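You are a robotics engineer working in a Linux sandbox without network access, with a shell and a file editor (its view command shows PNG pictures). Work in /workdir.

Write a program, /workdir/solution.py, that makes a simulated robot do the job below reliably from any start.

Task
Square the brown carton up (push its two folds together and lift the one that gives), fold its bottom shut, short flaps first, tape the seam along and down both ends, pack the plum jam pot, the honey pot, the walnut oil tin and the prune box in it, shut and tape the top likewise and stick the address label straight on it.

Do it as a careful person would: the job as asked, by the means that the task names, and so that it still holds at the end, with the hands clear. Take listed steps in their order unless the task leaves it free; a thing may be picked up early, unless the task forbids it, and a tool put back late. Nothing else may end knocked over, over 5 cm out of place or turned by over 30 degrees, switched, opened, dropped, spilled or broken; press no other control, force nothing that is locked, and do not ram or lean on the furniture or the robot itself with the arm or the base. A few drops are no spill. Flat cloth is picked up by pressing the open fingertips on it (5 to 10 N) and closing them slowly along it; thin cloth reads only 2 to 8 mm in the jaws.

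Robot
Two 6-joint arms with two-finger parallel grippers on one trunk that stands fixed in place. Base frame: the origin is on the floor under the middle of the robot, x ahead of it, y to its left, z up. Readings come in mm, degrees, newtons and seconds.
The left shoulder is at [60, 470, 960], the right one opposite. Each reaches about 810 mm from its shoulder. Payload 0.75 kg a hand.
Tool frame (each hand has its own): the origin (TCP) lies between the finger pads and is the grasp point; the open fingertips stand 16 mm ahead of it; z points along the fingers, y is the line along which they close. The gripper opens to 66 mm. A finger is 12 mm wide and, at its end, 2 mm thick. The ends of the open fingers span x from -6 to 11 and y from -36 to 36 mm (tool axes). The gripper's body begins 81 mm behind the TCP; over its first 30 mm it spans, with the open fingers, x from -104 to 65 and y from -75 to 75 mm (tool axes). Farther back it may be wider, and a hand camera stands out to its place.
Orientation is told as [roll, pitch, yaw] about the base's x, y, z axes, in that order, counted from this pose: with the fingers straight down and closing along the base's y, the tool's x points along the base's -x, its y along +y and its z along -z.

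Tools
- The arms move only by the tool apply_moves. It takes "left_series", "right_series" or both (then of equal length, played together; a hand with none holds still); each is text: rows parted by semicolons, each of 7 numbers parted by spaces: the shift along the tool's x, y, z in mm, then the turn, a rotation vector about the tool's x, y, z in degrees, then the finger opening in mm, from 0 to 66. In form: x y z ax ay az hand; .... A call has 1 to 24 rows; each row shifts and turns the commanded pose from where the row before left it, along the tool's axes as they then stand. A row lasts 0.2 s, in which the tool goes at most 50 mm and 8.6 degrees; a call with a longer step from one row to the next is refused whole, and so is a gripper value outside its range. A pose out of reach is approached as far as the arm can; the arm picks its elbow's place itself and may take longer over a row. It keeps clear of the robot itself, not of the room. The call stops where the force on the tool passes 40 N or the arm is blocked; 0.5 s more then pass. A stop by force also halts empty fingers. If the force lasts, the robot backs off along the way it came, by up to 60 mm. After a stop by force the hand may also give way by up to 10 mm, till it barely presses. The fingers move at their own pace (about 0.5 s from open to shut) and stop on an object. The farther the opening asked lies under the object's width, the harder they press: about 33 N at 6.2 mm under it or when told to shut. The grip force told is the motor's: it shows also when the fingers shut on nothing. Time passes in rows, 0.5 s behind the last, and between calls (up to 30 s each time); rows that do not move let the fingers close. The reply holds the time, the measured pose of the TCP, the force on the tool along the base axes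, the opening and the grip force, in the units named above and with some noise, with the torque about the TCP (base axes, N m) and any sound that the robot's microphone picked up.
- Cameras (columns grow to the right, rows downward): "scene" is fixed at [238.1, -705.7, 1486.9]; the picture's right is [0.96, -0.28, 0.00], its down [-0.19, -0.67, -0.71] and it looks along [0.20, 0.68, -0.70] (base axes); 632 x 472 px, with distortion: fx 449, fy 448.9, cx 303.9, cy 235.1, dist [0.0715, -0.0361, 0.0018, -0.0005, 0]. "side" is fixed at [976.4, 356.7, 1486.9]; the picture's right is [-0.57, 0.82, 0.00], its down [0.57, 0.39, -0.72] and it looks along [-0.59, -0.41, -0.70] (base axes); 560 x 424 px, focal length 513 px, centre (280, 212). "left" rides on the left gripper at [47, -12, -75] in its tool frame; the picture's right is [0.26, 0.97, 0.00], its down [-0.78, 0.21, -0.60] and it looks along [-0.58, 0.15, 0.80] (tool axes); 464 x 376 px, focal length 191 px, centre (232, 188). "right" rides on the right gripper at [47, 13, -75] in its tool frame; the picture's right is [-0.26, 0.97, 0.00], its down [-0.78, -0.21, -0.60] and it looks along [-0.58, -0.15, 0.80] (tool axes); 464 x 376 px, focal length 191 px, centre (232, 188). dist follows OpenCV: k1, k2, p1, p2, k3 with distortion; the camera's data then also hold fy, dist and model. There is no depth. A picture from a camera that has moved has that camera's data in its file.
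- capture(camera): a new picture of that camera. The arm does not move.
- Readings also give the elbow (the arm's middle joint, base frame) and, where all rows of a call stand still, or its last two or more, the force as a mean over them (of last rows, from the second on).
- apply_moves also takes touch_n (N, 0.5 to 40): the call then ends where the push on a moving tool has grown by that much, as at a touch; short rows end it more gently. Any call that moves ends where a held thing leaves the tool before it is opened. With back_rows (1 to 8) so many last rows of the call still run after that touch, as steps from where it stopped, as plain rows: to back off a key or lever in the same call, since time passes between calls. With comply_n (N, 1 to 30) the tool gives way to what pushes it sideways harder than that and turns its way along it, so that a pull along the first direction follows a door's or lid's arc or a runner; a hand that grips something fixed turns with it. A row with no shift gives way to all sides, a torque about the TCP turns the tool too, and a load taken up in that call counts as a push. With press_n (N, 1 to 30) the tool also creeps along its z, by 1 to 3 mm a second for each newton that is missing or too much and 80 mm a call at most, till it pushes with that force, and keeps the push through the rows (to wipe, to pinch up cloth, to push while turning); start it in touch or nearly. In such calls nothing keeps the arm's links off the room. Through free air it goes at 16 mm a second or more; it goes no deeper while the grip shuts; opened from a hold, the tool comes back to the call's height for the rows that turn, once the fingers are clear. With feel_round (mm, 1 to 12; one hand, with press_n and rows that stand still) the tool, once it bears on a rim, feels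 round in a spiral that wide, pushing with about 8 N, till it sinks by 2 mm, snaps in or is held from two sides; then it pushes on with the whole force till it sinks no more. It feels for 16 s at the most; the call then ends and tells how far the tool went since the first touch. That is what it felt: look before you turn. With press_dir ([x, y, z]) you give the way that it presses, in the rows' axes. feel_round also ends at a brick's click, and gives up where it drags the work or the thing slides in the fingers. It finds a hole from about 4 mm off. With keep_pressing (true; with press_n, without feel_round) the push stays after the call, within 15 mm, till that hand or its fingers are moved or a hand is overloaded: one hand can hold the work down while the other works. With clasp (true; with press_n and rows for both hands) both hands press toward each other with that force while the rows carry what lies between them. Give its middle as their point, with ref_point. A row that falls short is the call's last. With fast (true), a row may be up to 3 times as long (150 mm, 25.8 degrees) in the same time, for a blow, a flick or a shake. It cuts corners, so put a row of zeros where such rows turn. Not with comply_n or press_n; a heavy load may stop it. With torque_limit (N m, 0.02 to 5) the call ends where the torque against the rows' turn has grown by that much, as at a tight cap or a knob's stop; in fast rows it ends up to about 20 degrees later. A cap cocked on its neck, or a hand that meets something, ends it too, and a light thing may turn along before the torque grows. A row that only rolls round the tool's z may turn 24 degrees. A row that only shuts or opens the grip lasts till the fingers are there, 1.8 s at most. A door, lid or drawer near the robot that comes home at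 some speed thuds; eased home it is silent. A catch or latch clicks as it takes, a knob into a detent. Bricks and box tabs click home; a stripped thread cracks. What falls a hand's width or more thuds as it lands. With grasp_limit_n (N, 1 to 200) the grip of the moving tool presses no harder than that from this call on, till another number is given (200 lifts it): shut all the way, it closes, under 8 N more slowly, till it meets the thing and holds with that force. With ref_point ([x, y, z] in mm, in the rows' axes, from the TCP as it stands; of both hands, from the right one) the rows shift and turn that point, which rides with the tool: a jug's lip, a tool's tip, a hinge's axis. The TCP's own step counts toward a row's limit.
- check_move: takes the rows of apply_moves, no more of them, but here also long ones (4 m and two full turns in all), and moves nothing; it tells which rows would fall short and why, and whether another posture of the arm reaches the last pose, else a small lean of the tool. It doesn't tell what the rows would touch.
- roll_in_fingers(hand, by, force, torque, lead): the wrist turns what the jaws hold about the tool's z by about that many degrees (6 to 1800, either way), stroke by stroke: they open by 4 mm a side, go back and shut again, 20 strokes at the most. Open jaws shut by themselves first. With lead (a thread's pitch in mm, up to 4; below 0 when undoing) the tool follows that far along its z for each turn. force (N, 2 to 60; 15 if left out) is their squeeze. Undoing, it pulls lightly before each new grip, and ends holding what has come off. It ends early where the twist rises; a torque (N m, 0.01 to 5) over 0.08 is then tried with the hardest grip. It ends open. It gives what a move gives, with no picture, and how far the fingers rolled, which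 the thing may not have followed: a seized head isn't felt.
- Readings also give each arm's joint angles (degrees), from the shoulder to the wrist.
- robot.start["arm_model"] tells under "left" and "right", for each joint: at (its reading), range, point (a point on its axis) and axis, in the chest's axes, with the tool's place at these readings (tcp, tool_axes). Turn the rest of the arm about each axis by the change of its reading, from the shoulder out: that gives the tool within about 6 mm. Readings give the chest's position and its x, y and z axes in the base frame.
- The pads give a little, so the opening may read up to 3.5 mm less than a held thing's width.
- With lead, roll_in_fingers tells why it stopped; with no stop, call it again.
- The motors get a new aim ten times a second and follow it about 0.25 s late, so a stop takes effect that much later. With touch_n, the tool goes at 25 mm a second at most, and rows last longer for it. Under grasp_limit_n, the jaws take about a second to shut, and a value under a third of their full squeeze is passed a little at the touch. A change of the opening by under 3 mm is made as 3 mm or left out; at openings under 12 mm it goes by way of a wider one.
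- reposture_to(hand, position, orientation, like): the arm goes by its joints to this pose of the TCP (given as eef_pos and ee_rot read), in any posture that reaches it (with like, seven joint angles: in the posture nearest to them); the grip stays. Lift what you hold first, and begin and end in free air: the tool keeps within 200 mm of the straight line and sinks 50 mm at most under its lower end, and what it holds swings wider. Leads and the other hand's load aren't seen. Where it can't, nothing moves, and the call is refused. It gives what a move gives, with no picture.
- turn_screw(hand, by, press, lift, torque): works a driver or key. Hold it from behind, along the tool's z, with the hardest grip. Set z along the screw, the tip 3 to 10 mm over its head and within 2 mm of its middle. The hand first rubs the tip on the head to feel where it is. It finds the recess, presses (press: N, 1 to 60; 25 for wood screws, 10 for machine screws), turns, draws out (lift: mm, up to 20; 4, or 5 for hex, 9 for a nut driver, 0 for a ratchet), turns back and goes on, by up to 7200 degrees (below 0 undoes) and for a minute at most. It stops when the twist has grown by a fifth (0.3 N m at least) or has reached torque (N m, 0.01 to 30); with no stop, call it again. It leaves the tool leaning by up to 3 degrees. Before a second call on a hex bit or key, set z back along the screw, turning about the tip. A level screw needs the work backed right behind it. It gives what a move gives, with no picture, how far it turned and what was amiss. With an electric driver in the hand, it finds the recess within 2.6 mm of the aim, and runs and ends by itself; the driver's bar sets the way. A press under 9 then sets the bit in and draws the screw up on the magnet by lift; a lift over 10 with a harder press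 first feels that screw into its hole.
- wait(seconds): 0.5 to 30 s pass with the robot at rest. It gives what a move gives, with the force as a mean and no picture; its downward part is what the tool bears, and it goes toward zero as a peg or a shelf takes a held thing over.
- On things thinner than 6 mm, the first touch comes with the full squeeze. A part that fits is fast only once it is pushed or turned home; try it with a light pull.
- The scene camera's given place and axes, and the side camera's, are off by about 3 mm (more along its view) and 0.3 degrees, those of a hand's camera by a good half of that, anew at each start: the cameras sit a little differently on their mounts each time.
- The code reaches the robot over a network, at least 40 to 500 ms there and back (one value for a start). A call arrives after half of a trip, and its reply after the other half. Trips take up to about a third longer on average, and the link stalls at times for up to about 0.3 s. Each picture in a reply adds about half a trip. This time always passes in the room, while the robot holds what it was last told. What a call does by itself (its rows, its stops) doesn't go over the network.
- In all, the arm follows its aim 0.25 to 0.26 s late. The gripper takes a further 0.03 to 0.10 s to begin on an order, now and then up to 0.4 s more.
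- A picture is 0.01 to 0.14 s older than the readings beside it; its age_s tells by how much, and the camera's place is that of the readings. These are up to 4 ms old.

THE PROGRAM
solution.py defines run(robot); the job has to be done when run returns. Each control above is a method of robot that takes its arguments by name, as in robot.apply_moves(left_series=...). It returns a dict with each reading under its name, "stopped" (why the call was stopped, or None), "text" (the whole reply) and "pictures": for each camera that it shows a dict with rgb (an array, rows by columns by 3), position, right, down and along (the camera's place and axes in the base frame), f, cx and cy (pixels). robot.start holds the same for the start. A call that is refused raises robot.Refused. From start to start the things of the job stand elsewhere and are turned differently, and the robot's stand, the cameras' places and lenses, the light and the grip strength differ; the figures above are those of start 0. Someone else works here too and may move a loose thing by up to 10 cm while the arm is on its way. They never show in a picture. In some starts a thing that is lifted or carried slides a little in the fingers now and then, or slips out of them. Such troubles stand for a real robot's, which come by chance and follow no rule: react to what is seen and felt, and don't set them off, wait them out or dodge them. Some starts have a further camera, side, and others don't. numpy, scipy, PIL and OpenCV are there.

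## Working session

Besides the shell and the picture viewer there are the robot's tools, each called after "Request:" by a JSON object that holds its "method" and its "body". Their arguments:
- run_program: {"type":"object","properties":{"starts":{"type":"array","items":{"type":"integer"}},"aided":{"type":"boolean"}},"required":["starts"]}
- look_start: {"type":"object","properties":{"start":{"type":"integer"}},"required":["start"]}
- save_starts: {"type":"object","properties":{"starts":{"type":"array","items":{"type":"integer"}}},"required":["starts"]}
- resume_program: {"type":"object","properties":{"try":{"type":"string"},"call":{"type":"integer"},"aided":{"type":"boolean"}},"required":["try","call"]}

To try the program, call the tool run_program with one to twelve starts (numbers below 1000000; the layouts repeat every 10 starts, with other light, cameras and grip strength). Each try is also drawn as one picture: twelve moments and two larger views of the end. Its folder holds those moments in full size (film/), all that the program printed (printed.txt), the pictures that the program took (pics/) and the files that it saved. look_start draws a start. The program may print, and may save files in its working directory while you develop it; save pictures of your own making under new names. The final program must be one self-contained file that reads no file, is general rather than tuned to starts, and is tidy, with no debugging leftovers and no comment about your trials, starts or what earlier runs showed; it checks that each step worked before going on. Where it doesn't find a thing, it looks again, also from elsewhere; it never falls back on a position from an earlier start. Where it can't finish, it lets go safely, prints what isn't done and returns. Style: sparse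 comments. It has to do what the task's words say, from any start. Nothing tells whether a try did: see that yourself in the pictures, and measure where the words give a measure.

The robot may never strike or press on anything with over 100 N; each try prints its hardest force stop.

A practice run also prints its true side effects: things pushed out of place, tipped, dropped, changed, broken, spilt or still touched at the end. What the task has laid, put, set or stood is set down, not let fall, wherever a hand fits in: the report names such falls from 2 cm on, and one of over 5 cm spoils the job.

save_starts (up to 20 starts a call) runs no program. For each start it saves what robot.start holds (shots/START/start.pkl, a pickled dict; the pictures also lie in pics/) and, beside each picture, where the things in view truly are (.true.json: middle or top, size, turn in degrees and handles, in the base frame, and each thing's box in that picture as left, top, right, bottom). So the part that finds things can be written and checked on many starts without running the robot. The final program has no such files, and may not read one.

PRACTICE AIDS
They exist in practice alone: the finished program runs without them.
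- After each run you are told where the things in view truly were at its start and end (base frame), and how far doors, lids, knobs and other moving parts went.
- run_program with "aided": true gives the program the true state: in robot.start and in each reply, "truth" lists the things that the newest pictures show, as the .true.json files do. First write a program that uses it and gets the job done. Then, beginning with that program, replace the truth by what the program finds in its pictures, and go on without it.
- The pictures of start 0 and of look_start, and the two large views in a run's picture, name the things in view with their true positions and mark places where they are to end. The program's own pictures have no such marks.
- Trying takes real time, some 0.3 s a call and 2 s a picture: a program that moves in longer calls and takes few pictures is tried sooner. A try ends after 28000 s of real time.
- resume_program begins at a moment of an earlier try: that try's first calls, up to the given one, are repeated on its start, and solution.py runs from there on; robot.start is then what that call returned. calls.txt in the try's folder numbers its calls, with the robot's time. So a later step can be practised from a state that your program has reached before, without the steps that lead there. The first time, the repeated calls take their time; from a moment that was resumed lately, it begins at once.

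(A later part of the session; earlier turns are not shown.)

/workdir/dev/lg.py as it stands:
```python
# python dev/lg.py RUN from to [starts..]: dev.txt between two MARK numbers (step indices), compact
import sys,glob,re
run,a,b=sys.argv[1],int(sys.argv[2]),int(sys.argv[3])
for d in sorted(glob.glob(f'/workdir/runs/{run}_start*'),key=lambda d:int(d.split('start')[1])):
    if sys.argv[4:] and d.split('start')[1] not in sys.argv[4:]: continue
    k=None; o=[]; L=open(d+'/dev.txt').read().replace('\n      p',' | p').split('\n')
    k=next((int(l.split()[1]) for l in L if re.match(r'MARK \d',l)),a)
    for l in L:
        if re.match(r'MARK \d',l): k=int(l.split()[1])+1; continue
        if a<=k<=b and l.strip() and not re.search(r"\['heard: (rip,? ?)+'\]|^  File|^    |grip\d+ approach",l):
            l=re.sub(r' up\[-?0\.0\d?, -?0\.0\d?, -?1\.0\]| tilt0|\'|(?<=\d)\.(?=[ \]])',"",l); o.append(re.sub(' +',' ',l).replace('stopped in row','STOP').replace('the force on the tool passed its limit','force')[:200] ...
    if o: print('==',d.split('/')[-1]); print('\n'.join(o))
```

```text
truly, at the start (base frame, mm): brown carton middle [437.0, 58.0, 742.0], turned -84.0 degrees; plum jam pot middle [438.0, 317.0, 771.0], turned -175.0 degrees; brown carton inside top [392.0, 54.0, 818.0], turned -84.0 degrees; honey pot middle [326.0, 291.0, 771.0], turned -158.0 degrees; walnut oil tin middle [502.0, 234.0, 770.0], turned -131.0 degrees; prune box middle [528.0, 382.0, 760.0], turned 49.0 degrees; address label middle [413.0, -366.0, 815.0], turned -73.0 degrees; brown carton back bottom flap middle [364.0, -100.0, 751.0], turned to 0.0 degrees (shut 90.0, open 0.0); brown carton front bottom flap middle [348.0, 49.0, 742.0], turned to 0.0 degrees (shut 90.0, open 0.0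); brown carton left bottom flap middle [348.0, 84.0, 748.0], turned to 0.0 degrees (shut 90.0, open 0.0); brown carton back wall middle [453.0, -91.0, 751.0], turned to 178.0 degrees (shut 90.0, open 0.0); brown carton left wall middle [433.0, 93.0, 748.0], turned to 2.0 degrees (shut 90.0, open 0.0); brown carton back top flap middle [541.0, -81.0, 751.0], turned to 0.0 degrees (shut 90.0, open 0.0); brown carton front top flap middle [525.0, 68.0, 742.0], turned to 0.0 degrees (shut 90.0, open 0.0); brown carton left top flap middle [517.0, 102.0, 748.0], turned to 0.0 degrees (shut 90.0, open 0.0); brown carton right top flap middle [541.0, -116.0, 744.0], turned to -0.0 degrees (shut 90.0, open 0.0)
truly, at the end (base frame, mm): brown carton middle [458.0, -18.0, 792.0], turned -130.0 degrees; plum jam pot middle [431.0, 8.0, 774.0], turned -157.0 degrees; brown carton inside top [400.0, 31.0, 748.0], turned -130.0 degrees; honey pot middle [370.0, 58.0, 774.0], turned -159.0 degrees; walnut oil tin middle [440.0, 86.0, 777.0], turned -40.0 degrees; prune box middle [355.0, -19.0, 767.0], turned -40.0 degrees; address label middle [422.0, 4.0, 845.0], turned -43.0 degrees; brown carton right top flap middle [349.0, -27.0, 839.0], turned to 90.0 degrees (shut 90.0, open 0.0); brown carton back top flap middle [366.0, 51.0, 843.0], turned to 90.0 degrees (shut 90.0, open 0.0); brown carton left top flap middle [446.0, 84.0, 839.0], turned to 90.0 degrees (shut 90.0, open 0.0); brown carton right wall middle [325.0, -57.0, 792.0], turned to 87.4 degrees (shut 90.0, open 0.0); brown carton front top flap middle [429.0, 6.0, 843.0], turned to 90.3 degrees (shut 90.0, open 0.0); brown carton back wall middle [337.0, 76.0, 792.0], turned to 92.6 degrees (shut 90.0, open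 0.0); brown carton left wall middle [469.0, 114.0, 792.0], turned to 87.4 degrees (shut 90.0, open 0.0); brown carton back bottom flap middle [366.0, 51.0, 742.0], turned to 90.0 degrees (shut 90.0, open 0.0); brown carton left bottom flap middle [446.0, 84.0, 745.0], turned to 89.7 degrees (shut 90.0, open 0.0)
truly, parts that move: brown carton back bottom flap turns from 90 (shut) to 0 (open) degrees: 0 at the start, -94.3 to 90.3 on the way, 90 at the end; brown carton front bottom flap turns from 90 (shut) to 0 (open) degrees: 0 at the start, -71.7 to 90.3 on the way, 90 at the end; brown carton left bottom flap turns from 90 (shut) to 0 (open) degrees: 0 at the start, 0 to 110.3 on the way, 89.7 at the end; brown carton back wall turns from 90 (shut) to 0 (open) degrees: 178 at the start, 45 to 178 on the way, 92.6 at the end; brown carton left wall turns from 90 (shut) to 0 (open) degrees: 2 at the start, 2 to 135 on the way, 87.4 at the end; brown carton back top flap turns from 90 (shut) to 0 (open) degrees: 0 at the start, -77.3 to 90.3 on the way, 90 at the end; brown carton front top flap turns from 90 (shut) to 0 (open) degrees: 0 at the start, -82.5 to 90.3 on the way, 90.3 at the end; brown carton left top flap turns from 90 (shut) to 0 (open) degrees: 0 at the start, -77.4 to 112.6 on the way, 90 at the end
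all done

start 307: the program ran to its end; ended at 1517 s after 915 calls; force stops 0; side effects: none; picture: runs/093_start307/film.png
truly, at the start (base frame, mm): brown carton middle [475.0, -4.0, 742.0], turned -83.0 degrees; plum jam pot middle [358.0, 233.0, 771.0], turned -127.0 degrees; brown carton inside top [431.0, -9.0, 818.0], turned -83.0 degrees; honey pot middle [412.0, 340.0, 771.0], turned 138.0 degrees; walnut oil tin middle [478.0, 235.0, 770.0], turned -14.0 degrees; prune box middle [559.0, 338.0, 760.0], turned -125.0 degrees; address label middle [496.0, -357.0, 815.0], turned -87.0 degrees; brown carton front bottom flap middle [387.0, -15.0, 742.0], turned to 0.0 degrees (shut 90.0, open 0.0); brown carton left bottom flap middle [386.0, 21.0, 748.0], turned to 0.0 degrees (shut 90.0, open 0.0); brown carton back bottom flap middle [404.0, -163.0, 751.0], turned to 0.0 degrees (shut 90.0, open 0.0); brown carton right bottom flap middle [413.0, -198.0, 744.0], turned to -0.0 degrees (shut 90.0, open 0.0); brown carton left wall middle [471.0, 31.0, 748.0], turned to 2.0 degrees (shut 90.0, open 0.0); brown carton back wall middle [493.0, -153.0, 751.0], turned to 178.0 degrees (shut 90.0, open 0.0); red tape gun middle [689.0, 220.0, 769.0], turned -89.0 degrees; brown carton left top flap middle [555.0, 41.0, 748.0], turned to 0.0 degrees (shut 90.0, open 0.0); brown carton front top flap middle [563.0, 7.0, 742.0], turned to 0.0 degrees (shut 90.0, open 0.0)
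truly, at the end (base frame, mm): brown carton middle [449.0, -12.0, 792.0], turned -129.0 degrees; address label middle [413.0, 12.0, 845.0], turned -39.0 degrees; brown carton right top flap middle [340.0, -22.0, 839.0], turned to 90.0 degrees (shut 90.0, open 0.0); brown carton right wall middle [317.0, -53.0, 792.0], turned to 87.4 degrees (shut 90.0, open 0.0); brown carton back top flap middle [355.0, 56.0, 843.0], turned to 90.0 degrees (shut 90.0, open 0.0); brown carton front top flap middle [419.0, 12.0, 843.0], turned to 90.3 degrees (shut 90.0, open 0.0); brown carton left top flap middle [435.0, 90.0, 839.0], turned to 90.0 degrees (shut 90.0, open 0.0); brown carton back wall middle [326.0, 80.0, 792.0], turned to 92.6 degrees (shut 90.0, open 0.0); brown carton left wall middle [457.0, 121.0, 792.0], turned to 87.4 degrees (shut 90.0, open 0.0); label feeder middle [522.0, -356.0, 777.0], turned -87.0 degrees
truly, parts that move: brown carton front bottom flap turns from 90 (shut) to 0 (open) degrees: 0 at the start, -71.7 to 90.3 on the way, 90 at the end; brown carton left bottom flap turns from 90 (shut) to 0 (open) degrees: 0 at the start, 0 to 110.9 on the way, 89.7 at the end; brown carton back bottom flap turns from 90 (shut) to 0 (open) degrees: 0 at the start, -94.3 to 90.3 on the way, 90 at the end; brown carton right bottom flap turns from 90 (shut) to 0 (open) degrees: -0 at the start, -19 to 112.5 on the way, 89.7 at the end; brown carton left wall turns from 90 (shut) to 0 (open) degrees: 2 at the start, 2 to 135 on the way, 87.4 at the end; brown carton back wall turns from 90 (shut) to 0 (open) degrees: 178 at the start, 45 to 178 on the way, 92.6 at the end; brown carton left top flap turns from 90 (shut) to 0 (open) degrees: 0 at the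 start, -75.3 to 113.8 on the way, 90 at the end; brown carton front top flap turns from 90 (shut) to 0 (open) degrees: 0 at the start, -79 to 90.3 on the way, 90.3 at the end
all done

start 308: the program ran to its end; ended at 500 s after 345 calls; force stops 0; side effects: none; picture: runs/093_start308/film.png
truly, at the start (base frame, mm): brown carton middle [411.0, 33.0, 742.0], turned -90.0 degrees; plum jam pot middle [374.0, 249.0, 771.0], turned 139.0 degrees; brown carton inside top [367.0, 33.0, 818.0], turned -90.0 degrees; honey pot middle [379.0, 347.0, 771.0], turned -51.0 degrees; walnut oil tin middle [469.0, 249.0, 770.0], turned 35.0 degrees; prune box middle [576.0, 292.0, 760.0], turned 17.0 degrees; address label middle [518.0, -339.0, 815.0], turned -107.0 degrees; brown carton back bottom flap middle [323.0, -117.0, 751.0], turned to 0.0 degrees (shut 90.0, open 0.0); brown carton front bottom flap middle [323.0, 33.0, 742.0], turned to 0.0 degrees (shut 90.0, open 0.0); brown carton left bottom flap middle [326.0, 68.0, 748.0], turned to 0.0 degrees (shut 90.0, open 0.0); brown carton right bottom flap middle [328.0, -152.0, 744.0], turned to -0.0 degrees (shut 90.0, open 0.0); brown carton back wall middle [412.0, -116.0, 751.0], turned to 178.0 degrees (shut 90.0, open 0.0); brown carton left wall middle [411.0, 69.0, 748.0], turned to 2.0 degrees (shut 90.0, open 0.0); brown carton right wall middle [412.0, -152.0, 744.0], turned to 2.0 degrees (shut 90.0, open 0.0); brown carton back top flap middle [501.0, -116.0, 751.0], turned to 0.0 degrees (shut 90.0, open 0.0); brown carton front top flap middle [500.0, 34.0, 742.0], turned to 0.0 degrees (shut 90.0, open 0.0)
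truly, at the end (base frame, mm): brown carton middle [324.0, 94.0, 866.0], turned -134.0 degrees; plum jam pot middle [374.0, 249.0, 771.0], turned 139.0 degrees; brown carton inside top [379.0, 42.0, 911.0], turned -134.0 degrees; honey pot middle [379.0, 347.0, 771.0], turned -51.0 degrees; walnut oil tin middle [469.0, 249.0, 770.0], turned 35.0 degrees; prune box middle [576.0, 292.0, 760.0], turned 17.0 degrees; address label middle [518.0, -339.0, 815.0], turned -107.0 degrees; brown carton back bottom flap middle [409.0, 5.0, 941.0], turned to 51.3 degrees (shut 90.0, open 0.0); brown carton front bottom flap middle [346.0, 74.0, 940.0], turned to 52.6 degrees (shut 90.0, open 0.0); brown carton right bottom flap middle [327.0, -15.0, 914.0], turned to 88.7 degrees (shut 90.0, open 0.0); brown carton back wall middle [430.0, -16.0, 866.0], turned to 92.5 degrees (shut 90.0, open 0.0); brown carton left bottom flap middle [427.0, 94.0, 914.0], turned to 88.7 degrees (shut 90.0, open 0.0); brown carton right wall middle [300.0, -42.0, 866.0], turned to 87.5 degrees (shut 90.0, open 0.0); brown carton left wall middle [454.0, 120.0, 866.0], turned to 87.5 degrees (shut 90.0, open 0.0); brown carton back top flap middle [430.0, -15.0, 778.0], turned to 1.6 degrees (shut 90.0, open 0.0); brown carton right top flap middle [300.0, -41.0, 782.0], turned to 0.7 degrees (shut 90.0, open 0.0)
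truly, parts that move: brown carton back bottom flap turns from 90 (shut) to 0 (open) degrees: 0 at the start, -94.3 to 90.3 on the way, 51.3 at the end; brown carton front bottom flap turns from 90 (shut) to 0 (open) degrees: 0 at the start, -72.3 to 90.3 on the way, 52.6 at the end; brown carton left bottom flap turns from 90 (shut) to 0 (open) degrees: 0 at the start, 0 to 109.7 on the way, 88.7 at the end; brown carton right bottom flap turns from 90 (shut) to 0 (open) degrees: -0 at the start, -18.4 to 111.9 on the way, 88.7 at the end; brown carton back wall turns from 90 (shut) to 0 (open) degrees: 178 at the start, 45 to 178 on the way, 92.5 at the end; brown carton left wall turns from 90 (shut) to 0 (open) degrees: 2 at the start, 2 to 135 on the way, 87.5 at the end; brown carton right wall turns from 90 (shut) to 0 (open) degrees: 2 at the start, 2 to 135 on the way, 87.5 at the end; brown carton back top flap turns from 90 (shut) to 0 (open) degrees: 0 at the start, -2.7 to 6.7 on the way, 1.6 at the end
FAILED shut the bottom at 338: Failure('the carton is not to be seen')

start 309: the program ran to its end; ended at 1148 s after 911 calls; force stops 0; side effects: none; picture: runs/093_start309/film.png
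truly, at the start (base frame, mm): plum jam pot middle [325.0, 234.0, 771.0], turned 32.0 degrees; brown carton inside top [400.0, 0.0, 818.0], turned -82.0 degrees; honey pot middle [423.0, 269.0, 771.0], turned -94.0 degrees; walnut oil tin middle [532.0, 248.0, 770.0], turned 94.0 degrees; prune box middle [423.0, 367.0, 760.0], turned -140.0 degrees; address label middle [530.0, -350.0, 815.0], turned -100.0 degrees; brown carton back bottom flap middle [378.0, -155.0, 751.0], turned to 0.0 degrees (shut 90.0, open 0.0); brown carton front bottom flap middle [356.0, -7.0, 742.0], turned to 0.0 degrees (shut 90.0, open 0.0); brown carton left bottom flap middle [355.0, 29.0, 748.0], turned to 0.0 degrees (shut 90.0, open 0.0); brown carton right bottom flap middle [387.0, -189.0, 744.0], turned to -0.0 degrees (shut 90.0, open 0.0); brown carton back wall middle [466.0, -142.0, 751.0], turned to 178.0 degrees (shut 90.0, open 0.0); brown carton left wall middle [439.0, 41.0, 748.0], turned to 2.0 degrees (shut 90.0, open 0.0); brown carton right wall middle [471.0, -177.0, 744.0], turned to 2.0 degrees (shut 90.0, open 0.0); brown carton back top flap middle [554.0, -129.0, 751.0], turned to 0.0 degrees (shut 90.0, open 0.0); brown carton front top flap middle [532.0, 19.0, 742.0], turned to 0.0 degrees (shut 90.0, open 0.0); brown carton left top flap middle [523.0, 53.0, 748.0], turned to 0.0 degrees (shut 90.0, open 0.0)
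truly, at the end (base frame, mm): brown carton middle [462.0, -12.0, 792.0], turned -128.0 degrees; address label middle [424.0, 11.0, 845.0], turned -37.0 degrees; brown carton right top flap middle [353.0, -24.0, 839.0], turned to 90.0 degrees (shut 90.0, open 0.0); brown carton right wall middle [331.0, -55.0, 792.0], turned to 87.4 degrees (shut 90.0, open 0.0); brown carton back top flap middle [368.0, 54.0, 843.0], turned to 90.0 degrees (shut 90.0, open 0.0); brown carton front top flap middle [432.0, 11.0, 843.0], turned to 90.3 degrees (shut 90.0, open 0.0); brown carton left top flap middle [447.0, 90.0, 839.0], turned to 90.0 degrees (shut 90.0, open 0.0); brown carton back wall middle [338.0, 78.0, 792.0], turned to 92.6 degrees (shut 90.0, open 0.0); brown carton left wall middle [469.0, 121.0, 792.0], turned to 87.4 degrees (shut 90.0, open 0.0); label feeder middle [556.0, -354.0, 777.0], turned -100.0 degrees; red tape gun middle [669.0, 216.0, 769.0], turned -82.0 degrees
truly, parts that move: brown carton back bottom flap turns from 90 (shut) to 0 (open) degrees: 0 at the start, -93.6 to 90.3 on the way, 90 at the end; brown carton front bottom flap turns from 90 (shut) to 0 (open) degrees: 0 at the start, -72.6 to 90.3 on the way, 90 at the end; brown carton left bottom flap turns from 90 (shut) to 0 (open) degrees: 0 at the start, 0 to 113.1 on the way, 89.7 at the end; brown carton right bottom flap turns from 90 (shut) to 0 (open) degrees: -0 at the start, -17.4 to 112.9 on the way, 89.7 at the end; brown carton back wall turns from 90 (shut) to 0 (open) degrees: 178 at the start, 45 to 178 on the way, 92.6 at the end; brown carton left wall turns from 90 (shut) to 0 (open) degrees: 2 at the start, 2 to 135 on the way, 87.4 at the end; brown carton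 right wall turns from 90 (shut) to 0 (open) degrees: 2 at the start, 2 to 135 on the way, 87.4 at the end; brown carton back top flap turns from 90 (shut) to 0 (open) degrees: 0 at the start, -77.5 to 90.3 on the way, 90 at the end
all done

start 310: the program ran to its end; ended at 1276 s after 918 calls; force stops 0; side effects: none; picture: runs/093_start310/film.png
truly, at the start (base frame, mm): brown carton middle [469.0, 26.0, 742.0], turned -91.0 degrees; plum jam pot middle [469.0, 216.0, 771.0], turned -115.0 degrees; brown carton inside top [424.0, 26.0, 818.0], turned -91.0 degrees; honey pot middle [355.0, 342.0, 771.0], turned 12.0 degrees; walnut oil tin middle [372.0, 255.0, 770.0], turned -86.0 degrees; prune box middle [448.0, 350.0, 760.0], turned 174.0 degrees; address label middle [397.0, -390.0, 815.0], turned -80.0 degrees; brown carton back bottom flap middle [378.0, -123.0, 751.0], turned to 0.0 degrees (shut 90.0, open 0.0); brown carton right bottom flap middle [382.0, -159.0, 744.0], turned to -0.0 degrees (shut 90.0, open 0.0); brown carton front bottom flap middle [380.0, 27.0, 742.0], turned to 0.0 degrees (shut 90.0, open 0.0); brown carton back wall middle [467.0, -124.0, 751.0], turned to 178.0 degrees (shut 90.0, open 0.0); brown carton left bottom flap middle [384.0, 62.0, 748.0], turned to 0.0 degrees (shut 90.0, open 0.0); brown carton right wall middle [467.0, -160.0, 744.0], turned to 2.0 degrees (shut 90.0, open 0.0); brown carton left wall middle [469.0, 61.0, 748.0], turned to 2.0 degrees (shut 90.0, open 0.0); brown carton back top flap middle [556.0, -125.0, 751.0], turned to 0.0 degrees (shut 90.0, open 0.0); brown carton right top flap middle [552.0, -160.0, 744.0], turned to -0.0 degrees (shut 90.0, open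 0.0)
truly, at the end (base frame, mm): brown carton middle [454.0, -17.0, 792.0], turned -130.0 degrees; address label middle [418.0, 8.0, 845.0], turned -39.0 degrees; brown carton right top flap middle [345.0, -26.0, 839.0], turned to 90.0 degrees (shut 90.0, open 0.0); brown carton right wall middle [322.0, -56.0, 792.0], turned to 87.4 degrees (shut 90.0, open 0.0); brown carton back top flap middle [361.0, 52.0, 843.0], turned to 90.0 degrees (shut 90.0, open 0.0); brown carton front top flap middle [425.0, 7.0, 843.0], turned to 90.3 degrees (shut 90.0, open 0.0); brown carton left top flap middle [442.0, 85.0, 839.0], turned to 90.0 degrees (shut 90.0, open 0.0); brown carton back wall middle [332.0, 76.0, 792.0], turned to 92.6 degrees (shut 90.0, open 0.0); brown carton left wall middle [465.0, 116.0, 792.0], turned to 87.4 degrees (shut 90.0, open 0.0); label feeder middle [422.0, -386.0, 777.0], turned -80.0 degrees
truly, parts that move: brown carton back bottom flap turns from 90 (shut) to 0 (open) degrees: 0 at the start, -93.3 to 90.3 on the way, 90 at the end; brown carton right bottom flap turns from 90 (shut) to 0 (open) degrees: -0 at the start, -21.8 to 112.3 on the way, 89.7 at the end; brown carton front bottom flap turns from 90 (shut) to 0 (open) degrees: 0 at the start, -72 to 90.3 on the way, 90 at the end; brown carton back wall turns from 90 (shut) to 0 (open) degrees: 178 at the start, 45 to 178 on the way, 92.6 at the end; brown carton left bottom flap turns from 90 (shut) to 0 (open) degrees: 0 at the start, 0 to 109.8 on the way, 89.7 at the end; brown carton right wall turns from 90 (shut) to 0 (open) degrees: 2 at the start, 2 to 135 on the way, 87.4 at the end; brown carton left wall turns from 90 (shut) to 0 (open) degrees: 2 at the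 start, 2 to 135 on the way, 87.4 at the end; brown carton back top flap turns from 90 (shut) to 0 (open) degrees: 0 at the start, -77.2 to 90.3 on the way, 90 at the end
all done

start 317: the program ran to its end; ended at 1154 s after 856 calls; force stops 0; side effects: none; picture: runs/093_start317/film.png
truly, at the start (base frame, mm): brown carton middle [475.0, -4.0, 742.0], turned -83.0 degrees; plum jam pot middle [358.0, 233.0, 771.0], turned -127.0 degrees; brown carton inside top [431.0, -9.0, 818.0], turned -83.0 degrees; honey pot middle [412.0, 340.0, 771.0], turned 138.0 degrees; walnut oil tin middle [478.0, 235.0, 770.0], turned -14.0 degrees; prune box middle [559.0, 338.0, 760.0], turned -125.0 degrees; address label middle [496.0, -357.0, 815.0], turned -87.0 degrees; brown carton front bottom flap middle [387.0, -15.0, 742.0], turned to 0.0 degrees (shut 90.0, open 0.0); brown carton left bottom flap middle [386.0, 21.0, 748.0], turned to 0.0 degrees (shut 90.0, open 0.0); brown carton back bottom flap middle [404.0, -163.0, 751.0], turned to 0.0 degrees (shut 90.0, open 0.0); brown carton left wall middle [471.0, 31.0, 748.0], turned to 2.0 degrees (shut 90.0, open 0.0); brown carton right bottom flap middle [413.0, -198.0, 744.0], turned to -0.0 degrees (shut 90.0, open 0.0); brown carton back wall middle [493.0, -153.0, 751.0], turned to 178.0 degrees (shut 90.0, open 0.0); brown carton left top flap middle [555.0, 41.0, 748.0], turned to 0.0 degrees (shut 90.0, open 0.0); brown carton front top flap middle [563.0, 7.0, 742.0], turned to 0.0 degrees (shut 90.0, open 0.0); red tape gun middle [689.0, 220.0, 769.0], turned -89.0 degrees
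truly, at the end (base frame, mm): brown carton middle [451.0, -19.0, 792.0], turned -130.0 degrees; brown carton inside top [392.0, 30.0, 748.0], turned -130.0 degrees; walnut oil tin middle [435.0, 78.0, 777.0], turned 141.0 degrees; prune box middle [348.0, -21.0, 767.0], turned 140.0 degrees; address label middle [414.0, 4.0, 845.0], turned -40.0 degrees; brown carton right top flap middle [342.0, -28.0, 839.0], turned to 90.0 degrees (shut 90.0, open 0.0); brown carton right wall middle [318.0, -58.0, 792.0], turned to 87.4 degrees (shut 90.0, open 0.0); brown carton back top flap middle [358.0, 50.0, 843.0], turned to 90.0 degrees (shut 90.0, open 0.0); brown carton front top flap middle [422.0, 6.0, 843.0], turned to 90.3 degrees (shut 90.0, open 0.0); brown carton left top flap middle [438.0, 84.0, 839.0], turned to 90.0 degrees (shut 90.0, open 0.0); brown carton right bottom flap middle [342.0, -28.0, 745.0], turned to 89.7 degrees (shut 90.0, open 0.0); brown carton back wall middle [329.0, 75.0, 792.0], turned to 92.6 degrees (shut 90.0, open 0.0); brown carton left wall middle [462.0, 114.0, 792.0], turned to 87.4 degrees (shut 90.0, open 0.0); brown carton front bottom flap middle [422.0, 6.0, 742.0], turned to 90.0 degrees (shut 90.0, open 0.0); brown carton back bottom flap middle [358.0, 50.0, 742.0], turned to 90.0 degrees (shut 90.0, open 0.0); brown carton left bottom flap middle [438.0, 84.0, 745.0], turned to 89.7 degrees (shut 90.0, open 0.0)
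truly, parts that move: brown carton front bottom flap turns from 90 (shut) to 0 (open) degrees: 0 at the start, -72.1 to 90.3 on the way, 90 at the end; brown carton left bottom flap turns from 90 (shut) to 0 (open) degrees: 0 at the start, -0.4 to 110.4 on the way, 89.7 at the end; brown carton back bottom flap turns from 90 (shut) to 0 (open) degrees: 0 at the start, -94.1 to 90.3 on the way, 90 at the end; brown carton left wall turns from 90 (shut) to 0 (open) degrees: 2 at the start, 2 to 135 on the way, 87.4 at the end; brown carton right bottom flap turns from 90 (shut) to 0 (open) degrees: -0 at the start, -23 to 115.8 on the way, 89.7 at the end; brown carton back wall turns from 90 (shut) to 0 (open) degrees: 178 at the start, 45 to 178 on the way, 92.6 at the end; brown carton left top flap turns from 90 (shut) to 0 (open) degrees: 0 at the start, -75.2 to 113.8 on the way, 90 at the end; brown carton front top flap turns from 90 (shut) to 0 (open) degrees: 0 at the start, -82.1 to 90.3 on the way, 90.3 at the end
all done
```

```bash
cd /workdir && head -5 solution.py && ls old | tail -8 && python dev/lg.py 093 2 2 308 | cut -c1-220 | head -80
```

```text
exec(open('/workdir/dev/load.py').read())
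class Clumsy(Watch):
    plan=None
    def move(s,arm,route,**k):
        caller=sys._getframe(1).f_code.co_name
src_083
src_083b
src_088
src_090
src_091
src_092
src_093
truth_eyes.py
== 093_start308
L230 fold_short_flaps:74 q0.55 n107 err[-0.1, 2.0, 0.1] yaw0.1 sh0.2 {rb: 5} worst9 | p[373.9 40.3 866.4] az44.7 sh90 fb=-36 bb=-39 rb=-5
L244 fold_short_flaps:79 q0.49 n110 err[-0.5, 0.7, 0.0] yaw-0.0 sh0.8 {rb: 4} worst6 | p[375.1 41 866.5] az45.3 sh88 fb=-36 bb=-39 lb=57 rb=57
MARK - fold_long_flaps 245
L258 fold_first_flap:112 q0.49 n63 err[-0.6, -1.7, 0.2] yaw-0.5 sh0.1 worst4 | p[375 41 866.3] az45.3 sh88 fb=-36 bb=-39 lb=57 rb=57
L274 fold_first_flap:116 q0.35/0.35 n21 err[-1.1, -1.5, 0.2] yaw-0.1 sh0.0 {lb: -6, rb: -6} worst9 BAD | p[378.3 37 866.3] az45.2 sh88 ft=-3 fb=-41 bb=50 lb=96 rb=96
L283 fold_first_flap:122 q0.51 n70 err[0.6, -0.5, 0.2] yaw0.5 sh0.1 worst3 | p[374.8 40 866.3] az45.6 sh87 fb=-36 bb=90 lb=90 rb=90
L303 fold_second_flap:131 q0.33/0.33 n34 err[0.9, -3.5, 0.2] yaw-0.2 sh0.1 worst5 | p[374.4 43 866.3] az46.3 sh87 fb=90 bb=90 lb=90 rb=90
FALSE304 fold_second_flap []
L320 fold_second_flap:131 q0.32/0.32 n36 err[-2.9, -0.5, 0.2] yaw-0.1 sh0.1 {bt: -4} worst5 | p[378.2 40 866.3] az46.2 sh87 ft=-2 fb=90 bt=4 bb=90 lb=90 rb=90
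FALSE321 fold_second_flap []
AGAIN338 fold_long_flaps:152 UNSEEN q0.34/0.34/0.38 n64 err[-4.9, -1.2, 0.2] yaw-0.5 sh-0.0 {fb: 37, bb: 39} worst52 BAD | p[380.2 40.7 866.3] az46.5 sh88 fb=53 bb=51 lb=89 rb=89
FAILED shut the bottom at 338: Failure(the carton is not to be seen) File "/workdir/src/h_shut.py", line 152, in fold_long_flaps
```

```bash
cd /workdir && cat src/h_shut.py
```

```text
class Shutting:
    """Folding the flaps of the carton's upper end. Places are given along the seam, toward the left arm, and up."""

    @property
    def top(self):
        return Pose(self.carton.pose.p + HEIGHT / 2 * Z, rot_z(self.carton.pose.yaw))

    @property
    def end(self):
        return TOP if self.carton.pose.R[2, 2] > 0 else BOTTOM

    @property
    def short_flaps(self):
        return {self.left: 'left', self.right: 'right'}

    @property
    def long_flaps(self):
        return dict(zip(self.arms, LONG[::-self.end]))

    def fold_of(self, side):
        return self.carton.folds[side, self.end]

    def expect(self, fold, *sides, **others):
        """Looks whether these flaps have come to about this angle. Other flaps are taken to be at the angles given."""
        seen = self.look(self.carton.but(folds={(side, self.end): angle for side, angle in (dict.fromkeys(sides, fold) | others).items()}))
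        self.review(*[(side, self.end) for side in sides])
        return seen and all(abs(self.fold_of(side) - fold) < (12 if fold == 90 else 22) for side in sides)

    def beside(self, side, R, inward, up, along=0.0, finger=0.0):
        """Tool pose with the inner fingertip at this place from the middle of a crease."""
        hinge = self.carton.hinge(side, self.end)
        point = TIP + Y * np.sign(hinge.R[:, 1] @ R[:, 1]) * finger
        return Pose.placing(point, hinge @ vec(along, inward, up), R)

    def folding(self, side, R, angle, radius, along=0.0, grip=OPEN, sense=1, share=1.0):
        """Waypoint at which a fingertip holds a flap at this angle, from outside (sense 1) or from inside."""
        normal = sense * vec(0, cosd(angle), -sind(angle))
        _, inward, up = radius * vec(0, sind(angle), cosd(angle)) - (4 if grip else 7) * normal
        torque = (5.8 if side in SHORT else 9.0) * (12 + 0.33 * abs(angle))
        push = self.carton.hinge(side, self.end).R @ normal * share * torque / radius
        return self.beside(side, R, inward, up, along, grip / 2), grip, push

    def over_flap(self, side, tilt, lean=0.0, roll=1):
        return self.carton.hinge(side, self.end).R @ rot_y(lean) @ rot_x(tilt) @ axes(-Z, x=roll * X)

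    def over_short_flap(self, arm):
        return self.over_flap('left', 13, 16) if arm is self.left else self.over_flap('right', 14)

    def over_long_flap(self, arm):
        return self.over_flap(self.long_flaps[arm], *((18, 0) if arm is self.left else (8, -28)), roll=-1)

    def spread(self, sides, turn, angle=-75):
        """Bends two opposite flaps outward, both at once so that the carton stays where it is."""
        near = lambda arm, inward, up: self.beside(sides[arm], turn(arm), inward, up, finger=OPEN / 2)
        bent = lambda arm, k, share=1.0: self.folding(sides[arm], turn(arm), k, 55, sense=-1, share=share)
        self.come_to(lambda: {arm: (OPEN, [near(arm, 33, 110), near(arm, 30, 55), bent(arm, angle)[0]]) for arm in self.arms})
        self.follow({arm: [near(arm, 33, 105), near(arm, 30, 62)] for arm in self.arms}, speed=15)
        self.lead({arm: [near(arm, 25, 55), near(arm, 12, 55)] for arm in self.arms})
        self.lead({arm: [bent(arm, k) for k in np.linspace(0, angle, 7)] for arm in self.arms}, limit=25)
        self.follow({arm: [bent(arm, angle + 25, 0), near(arm, -15, 110)] for arm in self.arms}, speed=12)
        return self.expect(angle / 2, *sides.values())

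    def spread_flaps(self):
        """Makes room for the hand that packs."""
        self.centre()
        persist(lambda: self.spread(self.short_flaps, self.over_short_flap), 'the short flaps do not stay open')
        persist(lambda: self.spread(self.long_flaps, self.over_long_flap), 'the long flaps do not stay open')

    def fold_short_flaps(self, angle=113):
        sides, turn = self.short_flaps, self.over_short_flap
        near = lambda arm, inward, up: self.beside(sides[arm], turn(arm), inward, up, finger=OPEN / 2)
        bent = lambda arm, k, share=1.0: self.folding(sides[arm], turn(arm), k, 52, share=share)
        out = FLAP * sind(min(0, *map(self.fold_of, SHORT))) - 26
        self.come_to(lambda: {arm: (OPEN, [near(arm, out, 95), near(arm, out, 50), bent(arm, angle)[0]]) for arm in self.arms})
        self.lead({arm: [near(arm, out, 85), near(arm, out, 58)] + [near(arm, k, 51) for k in np.arange(out + 8, -15, 19)]
                   for arm in self.arms})
        self.lead({arm: [bent(arm, k) for k in (-3, 15, 35, 60, 85, 100, angle)] for arm in self.arms}, limit=20)
        self.follow({arm: [bent(arm, 90, 0.3), bent(arm, 60, 0), near(arm, 35, 100)] for arm in self.arms}, speed=10)
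        return self.expect(61, *SHORT)

    def closing(self, arm, angle, share=1.0):
        """Waypoint of a shut hand that folds its long flap."""
        turn, along = (slanted(-70, -32), 40) if arm is self.left else (slanted(55, -30), -20)
        radius = np.interp(angle, (-30, 20, 48, 88), (54, 60, 60, 50))
        return self.folding(self.long_flaps[arm], self.top.R @ turn, angle, radius, along, 0, share=share)

    def come_behind(self, arm, *onward):
        """Brings a shut hand to the outside of its long flap, in a posture that suits the poses ahead."""
        side, touch = self.long_flaps[arm], self.closing(arm, 0)[0]
        near = lambda out, up: touch + self.carton.hinge(side, self.end).R @ vec(0, FLAP * sind(min(0, self.fold_of(side))) - out, up)
        self.approach(arm, 0, [near(31, 4), near(7, -9), touch, self.closing(arm, 88)[0], *onward])
        self.lead({arm: near(19, -6)})
        self.settle({arm: near(7, -9)}, tolerance=3, tries=3)

    def arc(self, arm, angles):
        return [self.closing(arm, angle) for angle in angles if angle > min(-1, self.fold_of(self.long_flaps[arm]))]

    def anchoring(self, along, up):
        """Pose in which the right hand's pads, which alone grip card, bear on its half of the top."""
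        return self.top @ at_tip(vec(along, -30, up), axes(heading(55, -45), x=heading(145)))

    def holding(self, across, up, grip, push):
        """Waypoint of the right hand over the far end of the seam."""
        return self.top @ at_tip(vec(66, across, up), slanted(40, -36)), grip, -push * Z

    def fold_first_flap(self):
        """The left hand lies across both short flaps till the right hand's long flap covers them, then it steadies the carton."""
        left, right, side = self.left, self.right, self.long_flaps[self.right]
        bar = lambda up, push, slope=38: (self.top @ at_tip(vec(-58, 48, up), axes(heading(180, -slope), x=-Y)), 0, -push * Z)
        self.come_behind(right, self.anchoring(-20, 4), self.holding(0, 7, OPEN, 0)[0])
        self.approach(left, 0, [bar(95, 0)[0], bar(-9, 0)[0], bar(-9, 0, 64)[0]])
        self.look()
        self.lead({left: [bar(66, 0), bar(46, 0), bar(26, 2), bar(8, 4), bar(-5, 7), bar(-9, 9)]})
        self.lead({right: self.arc(right, (-30, -15, 0))}, limit=25, free=Z)
        self.lead({right: self.arc(right, (12, 24, 36, 48))}, limit=25)
        caught = self.expect(48, side, left=90, right=90)
        if caught:
            pin, arc = bar(-9, 0, 64)[0], self.arc(right, (60, 75, 88)) + [self.closing(right, 90, 1.5)]
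            self.lead({left: (pin, 0, -6 * Z)}, free=Z)
            self.lead({left: [(pin, 0, -6 * Z - push * (1, 1, 0)) for _, _, push in arc], right: arc}, limit=25, free=Z)
        self.move(left, [(left.aim + 30 * Z, 0, 0 * Z), bar(95, 0, 55)], speed=12)
        return caught and self.expect(90, side)

    def fold_second_flap(self):
        left, right = self.left, self.right
        anchor = self.anchoring(-20, 4)
        self.move(right, (anchor, 0, -9 * Z))
        self.come_behind(left)
        arc = self.arc(left, (-30, -15, 0, 12, 24, 36, 48, 60, 75, 88)) + [self.closing(left, 90, 1.5)]
        self.lead({right: [(anchor, 0, -9 * Z - push * (1, 1, 0)) for _, _, push in arc], left: arc}, limit=25, free=Z)
        if self.expect(90, self.long_flaps[left]):
            return True
        self.back_off(left)
        return False

    def hold_seam(self):
        """The right hand takes both long flaps over."""
        left, right = self.left, self.right
        self.move(right, self.closing(right, 88, 0.6))
        self.lead({right: [self.holding(-28, 13, 0, 3), self.holding(-26, 14, OPEN, 3), self.holding(-10, 14, OPEN, 3),
                           self.holding(0, 13, OPEN, 3), self.holding(0, 7, OPEN, 12)]})
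        self.press({right: -20 * Z}, rest=1)
        self.move(left, [(left.aim + 30 * Z, 0, 0 * Z), left.aim.ahead(-60) + 50 * Z], speed=15)
        return self.expect(90, *LONG)

    def fold_long_flaps(self):
        if self.fold_first_flap() and (self.fold_second_flap() or self.fold_second_flap()) and self.hold_seam():
            return True
        for arm in self.arms:
            self.back_off(arm)
        sprung = {(side, self.end): min(self.fold_of(side), 60 if side in SHORT else 48) for side in LONG + SHORT}
        self.look_again(self.carton.but(folds=sprung))
        self.review(*sprung)
        self.centre()
        return False

    def shut(self):
        self.centre()
        persist(self.fold_short_flaps, 'the short flaps do not fold')
        persist(self.fold_long_flaps, 'the long flaps do not fold')
```

```bash
cd /workdir && cat src/f_sight.py
```

```text
SURVEY = vec((-5, 1, 118, 41, 67, -44), (21, 16, 85, 27, 51, -130), (53, -12, 132, -68, 45, -104), (61, 18, 88, -47, 52, -53),
             (64, 36, 69, -53, 76, -74), (68, 9, 95, -41, 70, -13), (49, 37, 63, 6, 95, -2), (35, 31, 63, 11, 50, 81),
             (44, 36, 69, 35, 32, 118), (30, 35, 63, -9, 85, 78))


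class Sight(Traveller):
    """Keeps track of where things are."""
    outlooks = []

    def view(self, camera, whole=False):
        arm = {each.name: each for each in self.arms}.get(camera)
        view = View(self.call('capture', camera=camera)['pictures'][camera], arm)
        if not arm:
            view.pose = self.fixed[camera] @ view.told
        loads = [each.pose @ each.load for each in self.arms if len(each.load)]
        view.blot_out([] if whole else [part for each in self.arms for part in each.bodies(each is arm)] + loads)
        return view

    def views(self, *arms):
        return [self.view(camera) for camera in [*self.fixed, *(arm.name for arm in arms)]]

    def peer(self, arm, target, distance=250, attempt=0):
        """A picture of the target from above, with the target clear of the fingers. Later attempts take other sides."""
        toward = atand(*(target - arm.shoulder)[1::-1])
        poses, self.outlooks = [], self.outlooks if attempt else []
        for side, slope in itertools.product(np.roll((0, 50, -50), -attempt)[:2 + bool(attempt)], (72, 58)):
            sight = heading(toward + side, -slope)
            for roll in range(0, 360, 45):
                camera = Pose(target - distance * sight, axes(sight, x=heading(roll)) @ rot_x(-24))
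                if all(norm(camera.p - used) > 60 for used in self.outlooks[-2:]):
                    poses.append(camera @ arm.camera.inv)
        near = lambda pose: min((norm(q - arm.aim_q) for q in arm.solutions(pose) if q[2] > 55 and q[4] * arm.aim_q[4] > 0), default=999)
        self.travel(arm, *sorted(self.roomy(arm, poses, 50), key=near)[:4])
        self.outlooks.append(arm.pose @ arm.camera.p)
        self.call('wait', seconds=0.5)
        return self.view(arm.name)

    def calibrate(self):
        """Shows the bench to both hands' cameras from many sides and corrects the arms' readings by what they see."""
        views = []
        require(self.swing(self.right, SURVEY[0]), 'the right arm is blocked')
        for arm in self.arms:
            for q in SURVEY:
                require(self.swing(arm, q), f'the {arm.name} arm is blocked')
                self.call('wait', seconds=0.5)
                views.append(self.view(arm.name))
            arm.camera = views[-1].on_tool
            self.swing(arm, SURVEY[0] if arm is self.left else SURVEY[2])
        require(Calibration(self.arms, views).solve() > 0.25, 'the arms cannot be calibrated')
        return views

    def level(self, views, places, rises):
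        """Shifts the arms so that things which stand on the table lie at its height."""
        terms = np.c_[np.ones(len(places)), (np.array(places)[:, :2] - (470, 0)) * np.radians(1)]
        rise, along_x, along_y = np.linalg.solve(terms.T @ terms + np.diag([0.05, 50, 50]), terms.T @ rises)
        shift = Pose(-rise * Z).turned(vec(-along_y, along_x, 0), vec(470, 0, TABLE))
        for arm in self.arms:
            arm.base = shift @ arm.base
            arm.pose = arm.pose_at(arm.q)
        for view in views:
            view.locate()

    def align(self, camera):
        """Corrects the aim of a fixed camera by the things that the hands have found."""
        view = self.view(camera)
        parts = [self.kinds[name].at(pose) for name, pose in self.places.items()] + [(self.carton.edges(self.carton), self.carton.boxes())]
        edges, boxes = np.vstack([part[0] for part in parts]), sum((part[1] for part in parts), [])
        middle = vec(470, 0, TABLE)
        frame = Pose(middle, axes(middle - view.pose.p, x=X))
        swivel = lambda values: Pose().turned(frame.R @ vec(-values[1], values[0], 0) * 57.3 / norm(middle - view.pose.p), view.pose.p)
        moved = lambda values: swivel(values) @ frame @ Pose(values[3] * Z, rot_z(values[2])) @ frame.inv
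        shape = lambda values: (placed(moved(values), edges), [(moved(values) @ pose, half) for pose, half in boxes])
        match = Match([view], shape, (7, 7, 0.3, 5)).fit()
        if match.quality > 0.4 and match.support > 20:
            self.fixed[camera] = moved(match.values).inv
        else:
            del self.fixed[camera]

    def survey(self):
        self.fixed = {camera: Pose() for camera in self.robot.start['pictures'] if camera not in ('left', 'right')}
        self.places, self.kinds, self.contents, self.carton = {}, dict(THINGS), [], flat_carton(450, 20)
        views = self.calibrate()
        found = {name: thing.find(views, rise=3) for name, thing in THINGS.items()}
        found = {name: match.pose for name, match in found.items() if match}
        require(found, 'nothing of the job is to be seen')
        self.level(views, [pose.p for pose in found.values()], [pose.p[2] - THINGS[name].rest.p[2] for name, pose in found.items()])
        for name, pose in found.items():
            self.note(name, THINGS[name].refine(views, self.note(name, pose)).pose)
        if not self.accept(self.search_carton(views[::2], self.carton)):
            self.look_again(self.carton)
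        for name in THINGS:
            if name not in found:
                self.find(name)
        for camera in list(self.fixed):
            self.align(camera)

    def note(self, name, pose):
        thing = self.kinds[name]
        pose = self.places[name] = Pose((*pose.p[:2], thing.rest.p[2] + FLOOR * self.carton.contains(pose)), pose.R)
        self.things[name] = [(pose @ frame, half) for frame, half in thing.bulk]
        return pose

    def spot(self, name, views):
        """Finds a thing in these pictures: where it was last seen, or else anywhere on its part of the bench."""
        thing, cover = self.kinds[name], self.things['carton']
        match = name in self.places and thing.refine(views, self.places[name], cover=cover)
        if not (match and match.good):
            match = thing.find(views, cover=cover)
        return match and self.note(name, match.pose)

    def find_good(self, name):
        """It takes pictures from three sides to tell how one of the goods lies."""
        last = [self.places[name].p[:2]] if name in self.places else []
        for target in [*last, (430, 290), self.carton.pose.p[:2], (550, 130)]:
            views = [self.peer(self.left, vec(*target, TABLE + 40), 260, attempt) for attempt in range(3)]
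            match = identify(GOODS[name], views, self.things['carton'])
            if match:
                self.kinds[name] = match.thing
                return self.note(name, match.pose)
        raise Failure(f'the {name} is not to be found')

    def find(self, name):
        """Goes to look for a thing, from several sides if need be."""
        if name in GOODS:
            return self.find_good(name)
        thing = THINGS[name]
        arm = self.right if name == 'label' else self.left
        middle = vec(*np.mean(thing.region, 1), TABLE)
        for attempt in range(5):
            target = self.places[name] @ thing.patch if name in self.places and attempt < 3 else middle
            pose = self.spot(name, [self.peer(arm, target, 230 + 25 * attempt, attempt)])
            if pose:
                return pose
        raise Failure(f'the {name} is not to be found')

    def close_in(self, arm, name, routes, **options):
        """Goes to the start of one of routes(place) and looks whether the thing is still there. Returns that route."""
        place = self.places[name]
        for _ in range(4):
            self.things.pop(name, None)
            choices = routes(place)
            self.note(name, place)
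            route = self.travel(arm, *choices, **options)
            self.call('wait', seconds=0.5)
            seen = self.spot(name, [self.view(arm.name)])
            if seen and seen.is_near(place, 10, 8):
                del self.things[name]
                return [seen @ place.inv @ pose for pose in route]
            place = seen or self.find(name)
        raise Failure(f'the {name} does not stay in sight')

    def leeway(self, guess):
        """How far place, turn, shear and folds may be from the guess."""
        folds = [0.05 if abs(wrap(fold, 90)) < 0.5 else 10 if fold != self.carton.folds[flap] else 3 for flap, fold in guess.folds.items()]
        return [9, 9, 5, 0.05 if guess.shear < 5 else 8 if guess.shear != self.carton.shear else 1.5] + folds

    def assume(self, carton):
        self.carton = carton
        self.things['carton'] = carton.boxes() + [(carton.pose @ frame, half) for frame, half in self.contents]

    def accept(self, match, enough=0.45):
        good = match.quality > enough and match.support > 15
        if good:
            self.assume(match.carton)
        return good

    def search_carton(self, views, guess):
        starts = itertools.product(range(-105, 106, 42), range(-105, 106, 42), (-12, 12))
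        return carton_match(views, guess, self.leeway(guess), starts)

    def look(self, guess=None):
        """Finds the carton, near where it is thought to be. If it is not seen, the guess stands."""
        guess, self.pictures = guess or self.carton, self.views(*self.arms)
        near = carton_match(self.pictures, guess, self.leeway(guess))
        if self.accept(near):
            return True
        wide = self.search_carton(self.pictures, guess)
        self.assume(guess)
        margin = 0.04 if norm(wide.carton.pose.p - near.carton.pose.p) < 12 else 0.12
        stayed = norm(near.carton.pose.p - guess.pose.p) < 12 and near.quality > wide.quality - margin
        return self.accept(near, 0.33) if stayed else self.accept(wide, 0.42)

    def review(self, *flaps):
        """Corrects the folds of these flaps where the last pictures clearly show other ones."""
        for flap in flaps:
            own, best = (flap_match(self.pictures, self.carton, flap, folds) for folds in ([self.carton.folds[flap]], range(-60, 91, 15)))
            if best.score > max(own.score, 0) + 3:
                self.assume(self.carton.but(folds={flap: best.values[0]}))

    def look_again(self, *guesses):
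        """Looks for the carton, in any of these states, from other sides."""
        for attempt in range(3):
            self.pictures = [self.peer(self.left, self.carton.pose.p + 40 * Z, 280, attempt), *self.views(self.right)]
            if self.accept(max((self.search_carton(self.pictures, guess) for guess in guesses), key=lambda match: match.quality)):
                return
        raise Failure('the carton is not to be seen')

    def come_to(self, plan):
        """Takes the hands to plan(), {arm: (grip, route)}, and does so anew if the carton turns out to be elsewhere."""
        for attempt in range(3):
            before = self.carton.pose
            for arm, (grip, route) in plan().items():
                self.approach(arm, grip, route)
            if not self.look() and not attempt:
                self.look_again(self.carton)
            elif before.gap(self.carton.pose)[0] < 15:
                return
```

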